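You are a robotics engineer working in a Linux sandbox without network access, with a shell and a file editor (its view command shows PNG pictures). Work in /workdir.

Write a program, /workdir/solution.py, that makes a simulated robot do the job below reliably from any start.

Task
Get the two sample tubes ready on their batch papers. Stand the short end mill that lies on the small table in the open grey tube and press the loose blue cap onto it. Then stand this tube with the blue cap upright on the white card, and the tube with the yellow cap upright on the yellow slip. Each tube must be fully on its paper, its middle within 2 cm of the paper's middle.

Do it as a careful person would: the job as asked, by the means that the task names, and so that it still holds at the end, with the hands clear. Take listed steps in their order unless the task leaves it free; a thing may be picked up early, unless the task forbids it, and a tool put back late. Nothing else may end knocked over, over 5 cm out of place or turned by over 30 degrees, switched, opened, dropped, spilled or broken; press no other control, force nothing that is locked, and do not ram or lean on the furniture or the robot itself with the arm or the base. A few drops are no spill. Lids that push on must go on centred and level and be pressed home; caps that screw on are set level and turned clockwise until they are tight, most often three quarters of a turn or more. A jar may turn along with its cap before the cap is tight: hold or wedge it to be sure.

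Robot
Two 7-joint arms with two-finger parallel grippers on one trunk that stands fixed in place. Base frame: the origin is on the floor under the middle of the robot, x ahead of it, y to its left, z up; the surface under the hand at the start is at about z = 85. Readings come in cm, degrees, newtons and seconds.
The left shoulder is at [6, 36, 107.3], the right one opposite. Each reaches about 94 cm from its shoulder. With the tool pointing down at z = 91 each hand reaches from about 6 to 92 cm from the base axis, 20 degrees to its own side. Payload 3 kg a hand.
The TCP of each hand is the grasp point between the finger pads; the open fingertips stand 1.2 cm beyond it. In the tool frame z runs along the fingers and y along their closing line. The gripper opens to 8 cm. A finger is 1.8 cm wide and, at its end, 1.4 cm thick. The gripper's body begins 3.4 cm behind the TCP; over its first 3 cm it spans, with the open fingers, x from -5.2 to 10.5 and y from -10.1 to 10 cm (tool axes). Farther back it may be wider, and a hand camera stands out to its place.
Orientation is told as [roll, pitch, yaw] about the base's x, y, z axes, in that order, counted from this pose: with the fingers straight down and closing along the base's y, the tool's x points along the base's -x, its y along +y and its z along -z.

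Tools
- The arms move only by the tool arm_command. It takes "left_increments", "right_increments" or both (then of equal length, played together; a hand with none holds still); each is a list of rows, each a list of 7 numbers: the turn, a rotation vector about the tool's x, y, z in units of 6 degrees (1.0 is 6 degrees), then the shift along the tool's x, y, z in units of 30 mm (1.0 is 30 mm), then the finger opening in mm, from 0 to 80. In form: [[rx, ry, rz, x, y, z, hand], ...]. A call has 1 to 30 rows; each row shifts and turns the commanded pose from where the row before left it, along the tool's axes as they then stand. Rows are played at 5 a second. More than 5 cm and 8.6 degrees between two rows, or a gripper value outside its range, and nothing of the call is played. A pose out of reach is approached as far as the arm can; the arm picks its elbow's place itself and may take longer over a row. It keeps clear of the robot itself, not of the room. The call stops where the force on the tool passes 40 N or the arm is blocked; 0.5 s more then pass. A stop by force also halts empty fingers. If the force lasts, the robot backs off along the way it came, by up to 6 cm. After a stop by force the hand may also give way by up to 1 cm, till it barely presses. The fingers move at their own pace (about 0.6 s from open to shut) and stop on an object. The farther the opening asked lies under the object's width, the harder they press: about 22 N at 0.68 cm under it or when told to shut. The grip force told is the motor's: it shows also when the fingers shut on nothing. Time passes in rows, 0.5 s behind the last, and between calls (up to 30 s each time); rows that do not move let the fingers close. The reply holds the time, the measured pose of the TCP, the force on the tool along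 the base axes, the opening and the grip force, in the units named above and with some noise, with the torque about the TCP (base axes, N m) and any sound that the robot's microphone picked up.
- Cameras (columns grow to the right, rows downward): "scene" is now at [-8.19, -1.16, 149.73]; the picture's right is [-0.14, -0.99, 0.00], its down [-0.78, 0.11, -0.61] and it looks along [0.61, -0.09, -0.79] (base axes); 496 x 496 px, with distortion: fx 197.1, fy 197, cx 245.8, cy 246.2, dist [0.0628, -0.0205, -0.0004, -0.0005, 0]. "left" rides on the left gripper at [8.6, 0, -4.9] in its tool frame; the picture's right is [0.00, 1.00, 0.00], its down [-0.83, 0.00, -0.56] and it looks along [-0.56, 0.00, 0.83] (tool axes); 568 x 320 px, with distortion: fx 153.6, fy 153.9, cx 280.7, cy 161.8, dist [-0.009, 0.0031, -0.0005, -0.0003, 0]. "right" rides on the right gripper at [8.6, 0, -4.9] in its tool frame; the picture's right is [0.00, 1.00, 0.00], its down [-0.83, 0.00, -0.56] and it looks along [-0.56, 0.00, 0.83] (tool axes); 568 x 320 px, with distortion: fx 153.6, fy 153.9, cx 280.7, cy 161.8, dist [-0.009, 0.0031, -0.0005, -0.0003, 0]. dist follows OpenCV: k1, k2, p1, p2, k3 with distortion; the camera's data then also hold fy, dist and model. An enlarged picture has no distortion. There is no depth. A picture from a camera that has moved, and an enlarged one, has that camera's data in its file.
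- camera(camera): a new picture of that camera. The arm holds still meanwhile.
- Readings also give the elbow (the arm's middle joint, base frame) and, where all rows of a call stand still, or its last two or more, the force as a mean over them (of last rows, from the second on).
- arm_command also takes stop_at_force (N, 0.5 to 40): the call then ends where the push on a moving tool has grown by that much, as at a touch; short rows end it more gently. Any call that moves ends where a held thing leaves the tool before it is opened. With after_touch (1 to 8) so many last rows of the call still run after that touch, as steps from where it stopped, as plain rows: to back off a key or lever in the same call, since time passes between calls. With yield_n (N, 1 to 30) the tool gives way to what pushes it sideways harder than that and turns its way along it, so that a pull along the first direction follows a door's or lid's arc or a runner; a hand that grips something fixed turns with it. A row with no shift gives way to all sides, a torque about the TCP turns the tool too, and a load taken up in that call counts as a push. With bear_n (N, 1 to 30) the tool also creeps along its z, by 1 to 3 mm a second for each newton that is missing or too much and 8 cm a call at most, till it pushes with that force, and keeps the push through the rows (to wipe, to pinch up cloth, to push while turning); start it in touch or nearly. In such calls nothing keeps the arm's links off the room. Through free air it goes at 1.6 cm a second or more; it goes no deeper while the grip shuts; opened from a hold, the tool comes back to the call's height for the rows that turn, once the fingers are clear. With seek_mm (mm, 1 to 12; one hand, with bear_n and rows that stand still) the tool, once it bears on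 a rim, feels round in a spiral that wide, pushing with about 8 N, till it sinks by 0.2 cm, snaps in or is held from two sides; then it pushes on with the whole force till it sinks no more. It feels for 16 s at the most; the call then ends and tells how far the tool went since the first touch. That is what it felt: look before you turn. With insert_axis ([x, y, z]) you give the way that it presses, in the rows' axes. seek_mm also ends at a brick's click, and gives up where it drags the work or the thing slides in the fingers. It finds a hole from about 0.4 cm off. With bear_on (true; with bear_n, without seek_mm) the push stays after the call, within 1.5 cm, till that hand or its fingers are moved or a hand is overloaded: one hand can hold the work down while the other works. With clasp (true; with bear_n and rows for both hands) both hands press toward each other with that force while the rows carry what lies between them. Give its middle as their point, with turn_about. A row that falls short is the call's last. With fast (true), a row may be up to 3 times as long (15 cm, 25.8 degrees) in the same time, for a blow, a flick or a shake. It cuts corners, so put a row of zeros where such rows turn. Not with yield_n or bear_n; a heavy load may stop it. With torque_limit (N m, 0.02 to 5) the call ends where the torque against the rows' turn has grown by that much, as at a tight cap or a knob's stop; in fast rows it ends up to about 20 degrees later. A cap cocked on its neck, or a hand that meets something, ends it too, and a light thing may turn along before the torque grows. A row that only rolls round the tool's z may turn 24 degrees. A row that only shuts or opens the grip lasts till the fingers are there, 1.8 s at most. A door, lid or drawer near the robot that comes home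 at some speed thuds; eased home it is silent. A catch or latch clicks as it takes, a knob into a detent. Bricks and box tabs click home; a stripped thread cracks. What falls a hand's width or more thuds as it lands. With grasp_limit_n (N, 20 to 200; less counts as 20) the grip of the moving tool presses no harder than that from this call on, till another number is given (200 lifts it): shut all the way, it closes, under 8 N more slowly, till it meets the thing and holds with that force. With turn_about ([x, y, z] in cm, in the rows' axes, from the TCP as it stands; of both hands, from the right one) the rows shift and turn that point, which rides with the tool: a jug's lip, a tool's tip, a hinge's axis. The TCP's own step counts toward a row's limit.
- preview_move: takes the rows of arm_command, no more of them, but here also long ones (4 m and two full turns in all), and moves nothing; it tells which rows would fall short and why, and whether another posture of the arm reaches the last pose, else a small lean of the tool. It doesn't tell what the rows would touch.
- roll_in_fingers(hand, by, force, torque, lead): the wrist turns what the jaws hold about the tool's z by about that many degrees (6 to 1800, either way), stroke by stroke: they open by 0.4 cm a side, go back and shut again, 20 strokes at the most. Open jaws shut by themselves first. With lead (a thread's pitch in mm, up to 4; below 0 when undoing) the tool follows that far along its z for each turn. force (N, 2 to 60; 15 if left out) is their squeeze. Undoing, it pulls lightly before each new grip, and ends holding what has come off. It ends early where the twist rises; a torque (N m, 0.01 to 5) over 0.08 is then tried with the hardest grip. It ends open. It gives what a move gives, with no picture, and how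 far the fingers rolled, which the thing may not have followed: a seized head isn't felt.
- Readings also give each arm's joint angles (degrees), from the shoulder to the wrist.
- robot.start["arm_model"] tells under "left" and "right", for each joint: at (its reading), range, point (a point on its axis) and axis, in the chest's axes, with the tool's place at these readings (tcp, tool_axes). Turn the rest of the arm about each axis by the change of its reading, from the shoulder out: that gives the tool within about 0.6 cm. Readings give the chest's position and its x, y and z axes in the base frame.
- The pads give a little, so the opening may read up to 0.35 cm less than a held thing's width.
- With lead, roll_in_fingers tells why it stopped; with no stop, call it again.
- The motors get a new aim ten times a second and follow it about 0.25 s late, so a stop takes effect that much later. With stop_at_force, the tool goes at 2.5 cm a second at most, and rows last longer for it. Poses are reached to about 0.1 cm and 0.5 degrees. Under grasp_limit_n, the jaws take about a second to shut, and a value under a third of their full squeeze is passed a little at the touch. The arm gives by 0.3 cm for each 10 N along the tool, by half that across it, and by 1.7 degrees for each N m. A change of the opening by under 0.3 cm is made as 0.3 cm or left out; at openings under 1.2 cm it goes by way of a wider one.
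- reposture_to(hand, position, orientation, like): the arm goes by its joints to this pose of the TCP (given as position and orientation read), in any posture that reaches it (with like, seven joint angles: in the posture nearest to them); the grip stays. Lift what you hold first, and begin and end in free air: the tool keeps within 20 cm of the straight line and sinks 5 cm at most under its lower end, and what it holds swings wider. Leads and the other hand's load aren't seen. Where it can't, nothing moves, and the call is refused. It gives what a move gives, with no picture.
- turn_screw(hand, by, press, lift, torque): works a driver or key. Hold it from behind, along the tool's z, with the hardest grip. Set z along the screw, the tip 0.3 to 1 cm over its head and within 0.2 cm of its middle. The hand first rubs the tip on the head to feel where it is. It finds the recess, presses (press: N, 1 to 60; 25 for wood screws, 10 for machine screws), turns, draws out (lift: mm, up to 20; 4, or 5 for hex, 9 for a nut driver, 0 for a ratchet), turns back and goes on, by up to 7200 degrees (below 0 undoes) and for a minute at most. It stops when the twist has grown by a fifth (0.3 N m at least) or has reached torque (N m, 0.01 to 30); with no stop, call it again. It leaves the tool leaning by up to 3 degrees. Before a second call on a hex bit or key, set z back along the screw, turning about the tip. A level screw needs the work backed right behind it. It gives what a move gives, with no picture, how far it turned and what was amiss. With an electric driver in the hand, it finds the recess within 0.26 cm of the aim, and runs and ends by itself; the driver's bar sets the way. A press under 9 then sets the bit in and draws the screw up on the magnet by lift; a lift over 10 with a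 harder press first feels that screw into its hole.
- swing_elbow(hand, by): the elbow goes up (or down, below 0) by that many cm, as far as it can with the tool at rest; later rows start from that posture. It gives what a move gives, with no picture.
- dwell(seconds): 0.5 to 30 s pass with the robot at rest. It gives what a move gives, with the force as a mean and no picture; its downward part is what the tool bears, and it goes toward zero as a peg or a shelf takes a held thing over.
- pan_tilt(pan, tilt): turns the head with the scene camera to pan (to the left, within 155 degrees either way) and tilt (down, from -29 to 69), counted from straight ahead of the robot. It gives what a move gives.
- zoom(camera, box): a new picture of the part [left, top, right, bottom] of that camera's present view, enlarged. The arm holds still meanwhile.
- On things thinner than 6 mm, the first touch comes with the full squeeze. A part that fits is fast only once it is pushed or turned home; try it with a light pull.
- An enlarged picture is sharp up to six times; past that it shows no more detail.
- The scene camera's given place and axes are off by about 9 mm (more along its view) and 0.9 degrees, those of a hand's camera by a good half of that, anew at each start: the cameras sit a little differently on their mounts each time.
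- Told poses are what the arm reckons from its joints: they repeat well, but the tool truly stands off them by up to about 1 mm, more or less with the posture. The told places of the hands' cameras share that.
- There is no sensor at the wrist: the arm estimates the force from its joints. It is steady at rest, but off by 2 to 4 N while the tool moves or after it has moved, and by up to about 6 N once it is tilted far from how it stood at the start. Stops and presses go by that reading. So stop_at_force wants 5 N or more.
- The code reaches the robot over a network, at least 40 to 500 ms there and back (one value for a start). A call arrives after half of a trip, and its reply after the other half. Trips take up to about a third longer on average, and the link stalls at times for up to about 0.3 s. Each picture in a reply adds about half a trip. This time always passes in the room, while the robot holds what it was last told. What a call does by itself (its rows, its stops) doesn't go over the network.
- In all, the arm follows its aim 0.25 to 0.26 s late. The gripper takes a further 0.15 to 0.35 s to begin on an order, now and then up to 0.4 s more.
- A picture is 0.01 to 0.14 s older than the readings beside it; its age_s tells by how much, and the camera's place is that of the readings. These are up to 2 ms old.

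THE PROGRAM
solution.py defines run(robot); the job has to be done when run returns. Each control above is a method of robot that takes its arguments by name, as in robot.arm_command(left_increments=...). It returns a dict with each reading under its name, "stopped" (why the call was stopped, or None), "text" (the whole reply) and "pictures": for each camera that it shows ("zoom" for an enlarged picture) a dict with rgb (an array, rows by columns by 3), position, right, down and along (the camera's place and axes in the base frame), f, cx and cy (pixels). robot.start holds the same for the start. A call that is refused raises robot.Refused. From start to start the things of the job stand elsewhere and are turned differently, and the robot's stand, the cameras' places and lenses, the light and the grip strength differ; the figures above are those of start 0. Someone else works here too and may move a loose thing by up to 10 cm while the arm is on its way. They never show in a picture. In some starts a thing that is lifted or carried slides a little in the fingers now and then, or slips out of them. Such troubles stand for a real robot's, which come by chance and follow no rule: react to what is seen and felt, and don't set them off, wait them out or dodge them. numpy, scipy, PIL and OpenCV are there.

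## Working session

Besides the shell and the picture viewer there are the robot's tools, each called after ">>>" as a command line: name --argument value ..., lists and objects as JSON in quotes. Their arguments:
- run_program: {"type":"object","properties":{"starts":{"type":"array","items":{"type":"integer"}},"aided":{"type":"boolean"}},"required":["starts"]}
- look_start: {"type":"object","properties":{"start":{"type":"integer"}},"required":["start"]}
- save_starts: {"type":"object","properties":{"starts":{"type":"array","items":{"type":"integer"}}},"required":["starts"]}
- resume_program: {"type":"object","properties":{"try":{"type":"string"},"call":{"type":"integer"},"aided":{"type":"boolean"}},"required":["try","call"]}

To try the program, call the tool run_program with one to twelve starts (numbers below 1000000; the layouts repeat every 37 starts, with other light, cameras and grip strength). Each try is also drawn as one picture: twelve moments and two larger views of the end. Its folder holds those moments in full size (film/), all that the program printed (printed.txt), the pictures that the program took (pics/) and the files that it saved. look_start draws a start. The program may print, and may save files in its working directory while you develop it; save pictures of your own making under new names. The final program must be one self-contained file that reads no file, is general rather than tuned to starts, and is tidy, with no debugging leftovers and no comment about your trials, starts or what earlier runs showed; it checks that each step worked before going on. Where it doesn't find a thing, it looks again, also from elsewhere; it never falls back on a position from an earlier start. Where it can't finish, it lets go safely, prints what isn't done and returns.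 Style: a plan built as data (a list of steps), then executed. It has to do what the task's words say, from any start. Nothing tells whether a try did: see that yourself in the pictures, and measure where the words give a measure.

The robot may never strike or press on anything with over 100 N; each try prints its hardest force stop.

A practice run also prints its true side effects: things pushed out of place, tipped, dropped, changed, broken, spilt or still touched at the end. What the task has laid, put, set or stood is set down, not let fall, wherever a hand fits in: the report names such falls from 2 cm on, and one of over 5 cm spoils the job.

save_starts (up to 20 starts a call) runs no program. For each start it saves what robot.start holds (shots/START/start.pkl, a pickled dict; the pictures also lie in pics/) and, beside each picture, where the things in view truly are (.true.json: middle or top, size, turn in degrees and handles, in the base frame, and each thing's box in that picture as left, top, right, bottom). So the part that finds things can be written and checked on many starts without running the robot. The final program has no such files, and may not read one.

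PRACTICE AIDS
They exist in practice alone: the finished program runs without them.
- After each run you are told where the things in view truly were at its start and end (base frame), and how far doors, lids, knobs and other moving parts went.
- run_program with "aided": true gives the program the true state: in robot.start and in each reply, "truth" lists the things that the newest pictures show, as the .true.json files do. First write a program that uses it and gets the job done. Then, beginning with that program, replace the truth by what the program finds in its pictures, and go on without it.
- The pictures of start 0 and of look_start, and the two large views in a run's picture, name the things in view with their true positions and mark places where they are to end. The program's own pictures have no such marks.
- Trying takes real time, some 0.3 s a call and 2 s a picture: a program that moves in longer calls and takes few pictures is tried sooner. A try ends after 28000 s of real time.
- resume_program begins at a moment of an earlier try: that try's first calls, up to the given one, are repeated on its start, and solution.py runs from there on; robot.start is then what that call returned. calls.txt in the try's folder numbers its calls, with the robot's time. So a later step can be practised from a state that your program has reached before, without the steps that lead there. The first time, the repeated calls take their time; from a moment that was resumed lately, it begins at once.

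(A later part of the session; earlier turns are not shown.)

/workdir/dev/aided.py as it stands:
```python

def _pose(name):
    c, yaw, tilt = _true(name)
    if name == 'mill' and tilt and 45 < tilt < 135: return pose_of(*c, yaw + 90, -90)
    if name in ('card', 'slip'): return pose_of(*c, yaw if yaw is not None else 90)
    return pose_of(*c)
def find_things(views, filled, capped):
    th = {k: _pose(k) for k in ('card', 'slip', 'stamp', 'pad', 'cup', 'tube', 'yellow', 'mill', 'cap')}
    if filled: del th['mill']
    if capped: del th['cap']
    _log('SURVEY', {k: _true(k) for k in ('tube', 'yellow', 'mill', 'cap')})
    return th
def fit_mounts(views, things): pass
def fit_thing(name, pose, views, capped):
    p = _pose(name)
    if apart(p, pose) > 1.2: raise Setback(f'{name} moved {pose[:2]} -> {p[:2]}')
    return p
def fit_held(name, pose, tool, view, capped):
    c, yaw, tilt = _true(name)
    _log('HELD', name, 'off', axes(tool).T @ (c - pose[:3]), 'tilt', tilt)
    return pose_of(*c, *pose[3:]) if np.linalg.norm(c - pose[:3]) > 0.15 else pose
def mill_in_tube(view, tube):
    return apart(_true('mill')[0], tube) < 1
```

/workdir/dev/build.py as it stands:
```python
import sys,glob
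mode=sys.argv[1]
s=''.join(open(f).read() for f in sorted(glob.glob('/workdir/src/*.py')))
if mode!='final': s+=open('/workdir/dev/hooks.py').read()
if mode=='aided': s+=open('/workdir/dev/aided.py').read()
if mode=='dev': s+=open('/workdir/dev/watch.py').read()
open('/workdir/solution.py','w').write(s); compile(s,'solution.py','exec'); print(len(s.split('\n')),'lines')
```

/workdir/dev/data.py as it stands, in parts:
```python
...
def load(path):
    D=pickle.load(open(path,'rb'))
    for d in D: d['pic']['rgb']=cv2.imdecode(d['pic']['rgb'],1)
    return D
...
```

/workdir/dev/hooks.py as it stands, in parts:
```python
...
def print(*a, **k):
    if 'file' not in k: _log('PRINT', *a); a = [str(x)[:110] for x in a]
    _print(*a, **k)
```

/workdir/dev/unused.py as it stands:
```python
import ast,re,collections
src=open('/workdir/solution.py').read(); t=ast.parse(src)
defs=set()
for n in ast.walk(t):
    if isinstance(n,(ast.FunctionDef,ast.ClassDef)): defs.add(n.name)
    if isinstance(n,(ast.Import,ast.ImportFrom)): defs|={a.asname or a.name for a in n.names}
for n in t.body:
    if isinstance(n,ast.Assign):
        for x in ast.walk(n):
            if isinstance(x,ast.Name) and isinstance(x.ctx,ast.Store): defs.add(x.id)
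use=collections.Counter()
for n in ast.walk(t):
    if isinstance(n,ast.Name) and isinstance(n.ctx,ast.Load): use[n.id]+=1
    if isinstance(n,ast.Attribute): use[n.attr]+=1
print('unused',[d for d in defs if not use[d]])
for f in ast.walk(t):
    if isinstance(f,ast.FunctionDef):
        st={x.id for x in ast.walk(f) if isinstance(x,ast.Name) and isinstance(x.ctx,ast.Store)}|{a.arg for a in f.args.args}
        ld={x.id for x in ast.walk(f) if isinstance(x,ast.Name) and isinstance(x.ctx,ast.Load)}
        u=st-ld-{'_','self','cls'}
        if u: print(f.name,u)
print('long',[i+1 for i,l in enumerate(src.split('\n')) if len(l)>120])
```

```bash
cd /workdir && cat src/a_base.py src/b_arms.py
```

```text
"""Put the end mill in the grey tube, cap it, and stand both tubes on their batch papers.

Lengths are in cm and angles in degrees, in the base frame. A pose, of a hand or of a
thing, is the array (x, y, z, yaw, pitch). At pitch 0 a hand points down and a thing
stands upright; a lying thing has pitch -90, and its yaw leads from its top to its foot.
"""
from contextlib import suppress
from dataclasses import dataclass
from functools import lru_cache, partial
from itertools import product
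from typing import Callable

import cv2
import numpy as np
from scipy import ndimage
from scipy.optimize import least_squares
from scipy.spatial.transform import Rotation

TABLE = 85.0
SIDE = {"left": 1, "right": -1}
OTHER = {"left": "right", "right": "left"}

TABLE_DEPTH, TABLE_WIDTH = 55.0, 70.0
SIDE_ROOM = TABLE_WIDTH / 2 + 19  # farther from the table's middle there may be other furniture
TUBE_RADIUS, TUBE_HEIGHT = 1.4, 9.4
CAP_RADIUS, CAP_HEIGHT, CAP_ROOF = 1.625, 1.4, 0.3
MILL_RADIUS, MILL_LENGTH = 0.5, 8.9
PAPER_LENGTH, PAPER_WIDTH = 12.7, 7.62
RIM = TABLE + TUBE_HEIGHT
CAP_ON_TUBE = TUBE_HEIGHT / 2 + CAP_ROOF - CAP_HEIGHT / 2
FINGERTIP, FINGER_WIDTH = 1.2, 1.8
CLEAR = RIM + 4.5  # a hand that points down passes over everything at this height
HIGH = RIM + 11.0  # and at this one also on its side, or with a tube
PAPERS, TUBES = ("card", "slip"), ("tube", "yellow")


class Setback(Exception):
    """A move or a check went wrong; the step is taken up again after a new look."""


# ---------------------------------------------------------------- geometry

def pose_of(x, y, z, yaw=0.0, pitch=0.0):
    return np.array([x, y, z, yaw, pitch], float)


def shifted(pose, x=0.0, y=0.0, z=0.0, yaw=0.0, pitch=0.0):
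    return pose + pose_of(x, y, z, yaw, pitch)


def at_height(pose, z):
    return shifted(pose, z=z - pose[2])


def axes(pose):
    """The pose's x, y and z axes, as columns."""
    yaw, pitch = np.radians(pose[3:])
    cy, sy, cp, sp = np.cos(yaw), np.sin(yaw), np.cos(pitch), np.sin(pitch)
    return np.array([[-cy * cp, -sy, -cy * sp], [-sy * cp, cy, -sy * sp], [sp, 0.0, -cp]])


def placed(points, pose):
    return points @ axes(pose).T + pose[:3]


def apart(a, b):
    """The level distance between two places."""
    return float(np.hypot(a[0] - b[0], a[1] - b[1]))


def wrapped(angle):
    return (angle + 180.0) % 360.0 - 180.0


def lies(pose):
    return 60 < abs(pose[4]) < 120


def end_for_end(pose):
    return shifted(pose, yaw=180)


def moved_to(pose, place):
    return pose_of(*place[:2], *pose[2:])


def block(x, y, z, spacing):
    spans = [np.linspace(low, high, int((high - low) / spacing) + 2) for low, high in (x, y, z)]
    return np.stack(np.meshgrid(*spans), -1).reshape(-1, 3)


def inside(places, pose, length, width):
    """How far the places lie within a rectangle on the table; below 0 outside it."""
    local = np.abs((places - pose[:2]) @ axes(pose)[:2, :2])
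    return ([length / 2, width / 2] - local).min(axis=-1)


def posts(things, without=()):
    """Whatever rises from the table, as upright cylinders (x, y, radius, top); two huge ones fence in its sides."""
    x, y = things["table"][:2]
    found = [(x, y + side * (SIDE_ROOM + 1000), 1000, 2 * TABLE) for side in SIDE.values()]
    for name, pose in things.items():
        if name in without or name in ("table", *PAPERS):
            continue
        if name == "pad":
            middles, radius, height = placed(block((-4, 4), (-2.3, 2.3), (0, 0), 4.7), pose), 4.0, 1.6
        elif name == "cup":
            middles, radius, height = [pose], 3.8, 6.0
        elif name == "stamp":
            found.append((*pose[:2], 3.8, TABLE + 2.5))
            middles, radius, height = [pose], 2.0, 7.8
        elif name == "cap":
            middles, radius, height = [pose], 1.8, 2 * (pose[2] - TABLE)
        else:
            radius = MILL_RADIUS + 0.3 if name == "mill" else CAP_RADIUS
            middles = placed(np.outer(np.linspace(-4, 4, 5) if lies(pose) else [0], [0, 0, 1]), pose)
            height = 2 * radius if lies(pose) else TUBE_HEIGHT + CAP_ROOF
        found += [(x, y, radius, TABLE + height) for x, y, *_ in middles]
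    return np.array(found, float)


@dataclass
class Hold:
    """How a thing sits in a hand: its middle in the tool frame, and its pitch against the tool."""
    offset: np.ndarray
    pitch: float

    @classmethod
    def between(cls, tool, thing):
        return cls(axes(tool).T @ (thing[:3] - tool[:3]), thing[4] - tool[4])

    def thing(self, tool):
        return pose_of(*placed(self.offset, tool), tool[3], tool[4] + self.pitch)

    def tool(self, thing, yaw):
        turned = pose_of(0, 0, 0, yaw, thing[4] - self.pitch)
        return shifted(turned, *(thing[:3] - axes(turned) @ self.offset))

    def corrected_by(self, seen):
        """Takes over from a hold that was seen only what differs by more than a picture's error."""
        if abs(seen.pitch - self.pitch) > 8:
            return seen
        return Hold(np.where(np.abs(seen.offset - self.offset) > 0.33, seen.offset, self.offset), self.pitch)


# ---------------------------------------------------------------- arms

def tool_frame(reply, hand):
    turn = Rotation.from_euler("xyz", reply[f"{hand}_orientation"], degrees=True)
    return np.array(reply[f"{hand}_position"], float), turn.as_matrix() @ np.diag([-1.0, 1.0, -1.0])


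class Arms:
    """Leads the hands through poses and keeps track of where they were sent."""

    def __init__(self, robot):
        self.robot = robot
        self.reply = robot.start
        self.opening = dict.fromkeys(SIDE, 8.0)
        self.pose, self.frame = {}, {}
        for hand in SIDE:
            self._start_from_reading(hand)

    def measured(self, hand):
        position, turn = tool_frame(self.reply, hand)
        middle = -55.0 * SIDE[hand]
        yaw = middle + wrapped(np.degrees(np.arctan2(-turn[0, 1], turn[1, 1])) - middle)
        return pose_of(*position, yaw, np.degrees(np.arctan2(turn[2, 0], -turn[2, 2])))

    def width(self, hand):
        return self.reply[f"{hand}_width"]

    def push(self, hand):
        return self.reply[f"{hand}_contact_force"][2]

    def _start_from_reading(self, hand):
        self.pose[hand], self.frame[hand] = self.measured(hand), tool_frame(self.reply, hand)

    def _rows(self, hand, path, step, turn_step):
        rows, last = [], self.pose[hand]
        position, turn = self.frame[hand]
        for goal in path:
            change = goal - last
            only_rolls = rows and not (change[:3].any() or last[4] or goal[4])
            most_turn = max(turn_step, 21.0) if only_rolls else turn_step
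            count = int(max(np.linalg.norm(change[:3]) / step, np.linalg.norm(change[3:]) / most_turn)) + 1
            for part in np.arange(1, count + 1) / count:
                pose = last + part * change
                spin = np.degrees(Rotation.from_matrix(turn.T @ axes(pose)).as_rotvec())
                shift = turn.T @ (pose[:3] - position)
                rows.append([*(spin / 6).tolist(), *(shift / 3).tolist(), 10 * self.opening[hand]])
                position, turn = pose[:3], axes(pose)
            last = goal
        return rows

    def _play(self, paths, step, size, **limits):
        """Plays the paths together, so many rows a call, and tells whether the hands failed to get to the end."""
        rows = {hand: self._rows(hand, path, step, 7.0) for hand, path in paths.items()}
        count = max(map(len, rows.values())) + 1
        for hand, own in rows.items():
            own += [[0.0] * 6 + [10 * self.opening[hand]]] * (count - len(own))
        for first in range(0, count, size):
            self._keep_elbows_in(paths)
            batch = {f"{hand}_increments": own[first:first + size] for hand, own in rows.items()}
            self.reply = self.robot.arm_command(**batch, **limits)
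            if self.reply["stopped"] or "out of reach" in self.reply["text"]:
                for hand in paths:
                    self._start_from_reading(hand)
                return True
        for hand, path in paths.items():
            self._arrive(hand, path[-1])
        return False

    def _keep_elbows_in(self, hands):
        """An elbow that has drifted outward is raised, which brings it away from the walls."""
        for hand in hands:
            if SIDE[hand] * self.reply[f"{hand}_elbow"][1] > 41 and self.measured(hand)[2] > RIM + 2:
                self.reply = self.robot.swing_elbow(hand=hand, by=20)

    def _arrive(self, hand, pose):
        """Half of what a free hand is off its aim is made good in its next move."""
        position, turn = tool_frame(self.reply, hand) if self.push(hand) < 6 else (pose[:3], axes(pose))
        self.pose[hand] = pose
        self.frame[hand] = (pose[:3] + position) / 2, Rotation.from_matrix([axes(pose), turn]).mean().as_matrix()

    def move(self, hand, *path, step=3.0):
        if self._play({hand: path}, step, int(min(30, 32 / step))):
            raise Setback(self.reply["stopped"] or "a hand fell short of its aim")

    def feel(self, hand, goal, force=7.0, step=0.5):
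        """Goes slowly to the goal and tells whether something was met before it."""
        return self._play({hand: [goal]}, step, 30, stop_at_force=force)

    def grip(self, hand, opening):
        self.opening[hand] = opening
        self.reply = self.robot.arm_command(**{f"{hand}_increments": [[0.0] * 6 + [10 * opening]] * 2})

    def route(self, hand, goal):
        """The path to the goal that passes over everything on the table."""
        here = self.pose[hand]
        if np.allclose(here, goal, atol=0.3):
            return [goal]
        return [at_height(here, max(here[2], CLEAR)), at_height(goal, max(goal[2], CLEAR)), goal]

    def travel(self, goals):
        """Brings the hands as near to their goals as they can come."""
        self._play({hand: self.route(hand, goal) for hand, goal in goals.items()}, 4.0, 5)
        if self.reply["stopped"]:
            raise Setback(self.reply["stopped"])

    def can_follow(self, hand, path):
        rows = self._rows(hand, path, 40.0, 45.0)[:30]
        try:
            return "fall short" not in self.robot.preview_move(**{f"{hand}_increments": rows})["text"]
        except self.robot.Refused:
            return False
```

```bash
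cd /workdir && grep -n "tube\[" runs/028_start165/log.txt | cut -c1-140,250-420 | head -20; python3 - <<'E'
import pickle, numpy as np
D=pickle.load(open('runs/028_start165/data.pkl','rb'))
for d in D:
    if 160<d['n']<375 and d['truth'].get('tube') is not None:
        s=d['state']
        print(d['n'], d['name'][-30:], d['truth']['tube'], d['truth']['cap'], d['truth']['mill'], s['right_position'], s['right_orientation'])
E
grep find_seat runs/028_start165/log.txt | grep stopped | head -45 | awk '{print $5,$6,$7,$8,$9,$10}' | tr '\n' ';'
```

```text
43:[ 37   40.2] SURVEY None table[ 50. -10.   0.]0.47 card[ 68.1 -33.9  90. ]0.87 slip[66.  10.1 90.1]0.94 pad[ 33. -32.   0.]0.77 stamp[ 50-24.3   0. ]0.88 mill[ 56.5  -2.7 179.3]0.76
59:[ 54   73.1]    fill/make_room/carry/take:tube r [ 48.84 -19.46  93.73] [ 0. -0. 60.] F [0.1, -0.3, -1.3] w 2.74 42.9 e-34  tube[ 48.9 -1
61:[ 56   77.8]    fill/make_room/carry:tube r [ 50.92 -12.05  93.61] [-0.  0. 60.] F [-0.4, 0.9, -1.0] w 2.74 43.2 e-31  tube[ 50.9 -12.   
64:[ 59   82.2]    fill/make_room/carry:tube r [ 50.99 -12.04  92.37] [-0.  0. 60.] F [-0.4, 1.8, -0.3] w 2.74 43.3 e-30 ["stopped in row 8  lin"] tube[ 51.  -12.   89.7]t0
79:[ 73   96.5] SURVEY None table[ 50. -10.   0.]0.46 card[ 68.1 -33.9  90. ]0.88 slip[66.  10.1 90.1]0.94 pad[ 33. -32.   0.]0.77 stamp[ 50-23.9   0. ]0.85 mill[ 56.5  -2.6 179.5]0.66
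112:[106  145.9] SURVEY None table[ 50. -10.   0.]0.47 card[ 68.1 -33.9  90. ]0.87 slip[66.  10.1 90.1]0.95 pad[ 33. -32.   0.]0.77 stamp[ 5 -23.9   0. ]0.85 mill[ 56.6  -2.7 180.1]0.73
157:[152  224.6] SURVEY mill table[ 50. -10.   0.]0.48 card[ 68.1 -33.9  90. ]0.88 slip[66.  10.1 90.1]0.95 pad[ 33. -32.   0.]0.77 stamp[ 5 -23.9   0. ]0.86 mill[ 48.  -33.2 160. ]0.23
288:[282  433.0]    close_tube/put_cap_on/find_seat r [ 51.02 -11.79  95.92] [-0.  0. 60.] F [-1.3, 0.0, 0.0] w 3.12 42.0 e-32 ["stopped in  row's lin"] mill[ 51.3 -12.   89.8]t0 tube[ 51.2 -12.   89.7]t0 cap[ 51.  -11.8  95.1]t1
334:[327  497.8] SURVEY mill table[ 49.8 -10.    0. ]0.39 card[ 68.1 -33.9  89.9]0.77 slip[66.  10.1 90. ]0.95 pad[ 33.2 -32.    0. ]0.78 stcap[ 54.2 -23.9   0. ]0.86 mill[ 50.5 -41.2 120. ]0.20
380:[371  566.1] SURVEY cap table[ 50. -10.   0.]0.48 card[ 68.1 -33.9  90. ]0.87 slip[66.  10.1 90.1]0.95 pad[ 33. -32.   0.]0.78 stamp[ 50-13.8   0. ]0.17 mill[ 48.  -33.2 160. ]0.23
394:[386  591.9]    deliver/carry/take:tube r [ 51.27 -12.08  93.67] [-0.  0. 45.] F [-0.8, -0.5, -2.2] w 2.7 42.9 e-32  mill[ 51.4 -12.   9
396:[388  599.7]    deliver/carry:tube r [ 62.95 -27.27  93.63] [ 0. -0. 45.] F [-0.3, 0.4, -2.6] w 2.7 42.9 e-35  mill[ 63.1 -27.2  91.1]t1
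397:[389  603.2]    deliver/carry:tube r [ 67.94 -33.79  93.54] [ 0. -0. 45.] F [-0.8, 2.1, -2.1] w 2.7 43.6 e-37  mill[ 68.  -33.7  91. ]t1
400:[392  605.9]    deliver/carry:tube r [ 68.04 -33.88  93.64] [ 0. -0. 45.] F [-0.6, 2.5, -2.3] w 2.7 43.6 e-37  mill[ 68.1 -33.8  91.1]t1
401:[393  608.2]    deliver/carry:tube r [ 68.07 -33.95  92.42] [-0.  0. 45.] F [-0.4, -0.2, -0.4] w 2.7 42.8 e-37 ["stopped in row 8 (right mill[ 68.2 -33.9  89.9]t0 tube[ 68.1 -33.9  89.7]t0 cap[ 68.1 -33.9  94.1]t0
416:[407  622.0] SURVEY cap table[ 50. -10.   0.]0.49 card[ 68.1 -33.9  90. ]0.53 slip[66.  10.  90.1]0.95 pad[ 33. -32.   0.]0.78 stamp[ 50-30.8   0. ]0.23 mill[ 48.  -33.2 160. ]0.23
451:[442  674.6] SURVEY cap table[ 50. -10.   0.]0.50 card[ 68.1 -33.9  90. ]0.53 slip[66.  10.1 89.9]0.69 pad[ 33. -32.   0.]0.78 stamp[ 50-30.8   0. ]0.23 mill[ 48.  -33.2 160. ]0.23
161 ine_from_two_sides/examine:cap (array([ 51. , -12. ,  89.7]), 121.0, 0) (array([ 54. , -24. ,  85.7]), 90.0, 0) (array([ 51.1, -12. ,  89.8]), -39.0, 0) [54.21, -23.93, 98.9] [0.2, 0.0, 29.8]
164 ine_from_two_sides/examine:cap (array([ 51. , -12. ,  89.7]), 121.0, 0) (array([ 54. , -24. ,  85.7]), 90.0, 0) (array([ 51.1, -12. ,  89.8]), -39.0, 0) [54.21, -23.96, 98.91] [0.0, 0.2, 120.0]
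176 ne_from_two_sides/examine:tube (array([ 51. , -12. ,  89.7]), 121.0, 0) (array([ 51.1, -11.9,  98.4]), -60.0, 0) (array([ 51.1, -12. ,  89.8]), -39.0, 0) [51.16, -11.87, 99.11] [0.2, 0.0, -30.0]
179 ne_from_two_sides/examine:tube (array([ 51. , -12. ,  89.7]), 121.0, 0) (array([ 51.1, -11.8,  98.4]), 30.0, 0) (array([ 51.1, -12. ,  89.8]), -39.0, 0) [51.11, -11.83, 99.09] [-0.1, 0.2, 60.0]
180 ose_tube/put_cap_on/check_hold (array([ 51. , -12. ,  89.7]), 121.0, 0) (array([ 51.1, -11.8,  98.4]), 30.0, 0) (array([ 51.1, -12. ,  89.8]), -39.0, 0) [51.11, -11.83, 99.09] [-0.1, 0.2, 60.0]
324 survey/table_views (array([ 51.2, -12. ,  89.7]), 121.0, 0) (array([ 54. , -24. ,  85.7]), 94.0, 0) (array([ 51.3, -12. ,  89.8]), -39.0, 0) [40.03, -34.02, 117.02] [-0.2, 0.1, 59.9]
325 survey/table_views (array([ 51.2, -12. ,  89.7]), 121.0, 0) (array([ 54. , -24. ,  85.7]), 94.0, 0) (array([ 51.3, -12. ,  89.8]), -39.0, 0) [40.03, -34.02, 117.02] [-0.2, 0.1, 59.9]
326 survey/table_views (array([ 51.2, -12. ,  89.7]), 121.0, 0) (array([ 54. , -24. ,  85.7]), 94.0, 0) (array([ 51.3, -12. ,  89.8]), -39.0, 0) [40.03, -34.02, 117.02] [-0.2, 0.1, 59.9]
327 survey/table_views (array([ 51.2, -12. ,  89.7]), 121.0, 0) (array([ 54. , -24. ,  85.7]), 94.0, 0) (array([ 51.3, -12. ,  89.8]), -39.0, 0) [40.03, -34.02, 117.02] [-0.2, 0.1, 59.9]
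334 ine_from_two_sides/examine:cap (array([ 51.2, -12. ,  89.7]), 121.0, 0) (array([ 54. , -24. ,  85.7]), 94.0, 0) (array([ 51.3, -12. ,  89.8]), -39.0, 0) [54.24, -23.88, 98.84] [0.4, 0.0, 30.1]
337 ine_from_two_sides/examine:cap (array([ 51.2, -12. ,  89.7]), 121.0, 0) (array([ 54. , -24. ,  85.7]), 94.0, 0) (array([ 51.3, -12. ,  89.8]), -39.0, 0) [54.25, -23.97, 98.89] [0.1, -0.2, 120.1]
349 ne_from_two_sides/examine:tube (array([ 51.2, -12. ,  89.7]), 121.0, 0) (array([ 51.4, -11.9,  98.5]), -56.0, 0) (array([ 51.3, -12. ,  89.8]), -39.0, 0) [51.4, -11.94, 99.11] [0.1, 0.1, -30.2]
352 ne_from_two_sides/examine:tube (array([ 51.2, -12. ,  89.7]), 121.0, 0) (array([ 51.3, -11.9,  98.4]), 34.0, 0) (array([ 51.3, -12. ,  89.8]), -39.0, 0) [51.33, -11.88, 99.03] [0.2, 0.1, 59.8]
353 ose_tube/put_cap_on/check_hold (array([ 51.2, -12. ,  89.7]), 121.0, 0) (array([ 51.3, -11.9,  98.4]), 34.0, 0) (array([ 51.3, -12. ,  89.8]), -39.0, 0) [51.33, -11.88, 99.03] [0.2, 0.1, 59.8]
368 survey/table_views (array([ 51.2, -12. ,  89.7]), 121.0, 0) (array([ 51.2, -12. ,  94. ]), 34.0, 0) (array([ 51.3, -12. ,  89.8]), -39.0, 0) [49.68, -38.05, 116.92] [-0.1, 0.1, 90.0]
369 survey/table_views (array([ 51.2, -12. ,  89.7]), 121.0, 0) (array([ 51.2, -12. ,  94. ]), 34.0, 0) (array([ 51.3, -12. ,  89.8]), -39.0, 0) [49.68, -38.05, 116.92] [-0.1, 0.1, 90.0]
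370 survey/table_views (array([ 51.2, -12. ,  89.7]), 121.0, 0) (array([ 51.2, -12. ,  94. ]), 34.0, 0) (array([ 51.3, -12. ,  89.8]), -39.0, 0) [49.68, -38.05, 116.92] [-0.1, 0.1, 90.0]
371 survey/table_views (array([ 51.2, -12. ,  89.7]), 121.0, 0) (array([ 51.2, -12. ,  94. ]), 34.0, 0) (array([ 51.3, -12. ,  89.8]), -39.0, 0) [49.68, -38.05, 116.92] [-0.1, 0.1, 90.0]
[ 51.11 -12.03 95.76] [ 0.;[ 51.12 -11.96 95.74] [ 0.;[ 51.01 -12.07 95.76] [-0. 0.;[ 51.04 -11.99 95.7 ] [-0.;[ 51.11 -12. 95.76] [-0. 0.;[ 51.04 -12.03 95.68] [-0. -0.;[ 51.11 -12.09 95.75] [ 0.;[ 51.05 -11.85 95.74] [-0. -0.;[ 51.2 -11.96 95.77] [-0. -0.;[ 51.01 -12.06 95.73] [-0. -0.;[ 51.1 -12.18 95.74] [ 0.;[ 51.13 -11.88 95.75] [-0. 0.;[ 51.03 -12.15 95.77] [ 0.;[ 51.01 -11.94 95.75] [ 0.;[ 51.17 -12.08 95.74] [ 0.;[ 51.06 -11.85 95.73] [ 0.;[ 51.2 -12.02 95.74] [ 0.;[ 50.91 -12.03 95.75] [-0. 0.;[ 51.2 -12.17 95.74] [ 0.;[ 51.13 -11.79 95.73] [-0. 0.;[ 51.28 -11.89 95.75] [ 0.;[ 50.92 -12.19 95.75] [ 0.;[ 51.1 -12.21 95.75] [ 0.;[ 51. -11.81 95.76] [ 0.;[ 51.28 -11.96 95.75] [ 0.;[ 50.9 -12.03 95.76] [-0. 0.;[ 51.13 -12.25 95.73] [ 0.;[ 51.17 -11.85 95.73] [-0. 0.;[ 51.04 -12.22 95.76] [ 0.;[ 50.86 -11.87 95.94] [ 0.;[ 50.8 -11.92 95.91] [-0. -0.;[ 51.32 -12.08 95.93] [ 0.;[ 51.26 -12.1 95.94] [-0. 0.;[ 51.02 -11.79 95.92] [-0. 0.;[ 51.34 -11.98 95.93] [-0. 0.;[ 50.9 -12. 95.92] [-0. 0.;[ 51.19 -12.27 95.92] [-0. 0.;[ 51.13 -11.7 95.91] [-0. 0.;[ 51.34 -11.83 95.91] [ 0.;[ 50.83 -12.14 95.93] [ 0.;[ 51.08 -12.31 95.94] [ 0.;[ 51.22 -11.73 95.91] [ 0.;[ 51.28 -11.77 95.92] [-0. -0.;[ 50.89 -12.25 95.92] [ 0.;[ 51.03 -12.36 95.93] [-0. 0.;
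```

```bash
cd /workdir && python3 dev/build.py final && python3 dev/unused.py; wc -l solution.py; cp solution.py dev/final_v2.py; grep -n -i -E "truth|pickle|open\(|debug|start [0-9]|layout|trial" solution.py
```

```text
1378 lines
unused ['__init__']
long []
1377 solution.py
```

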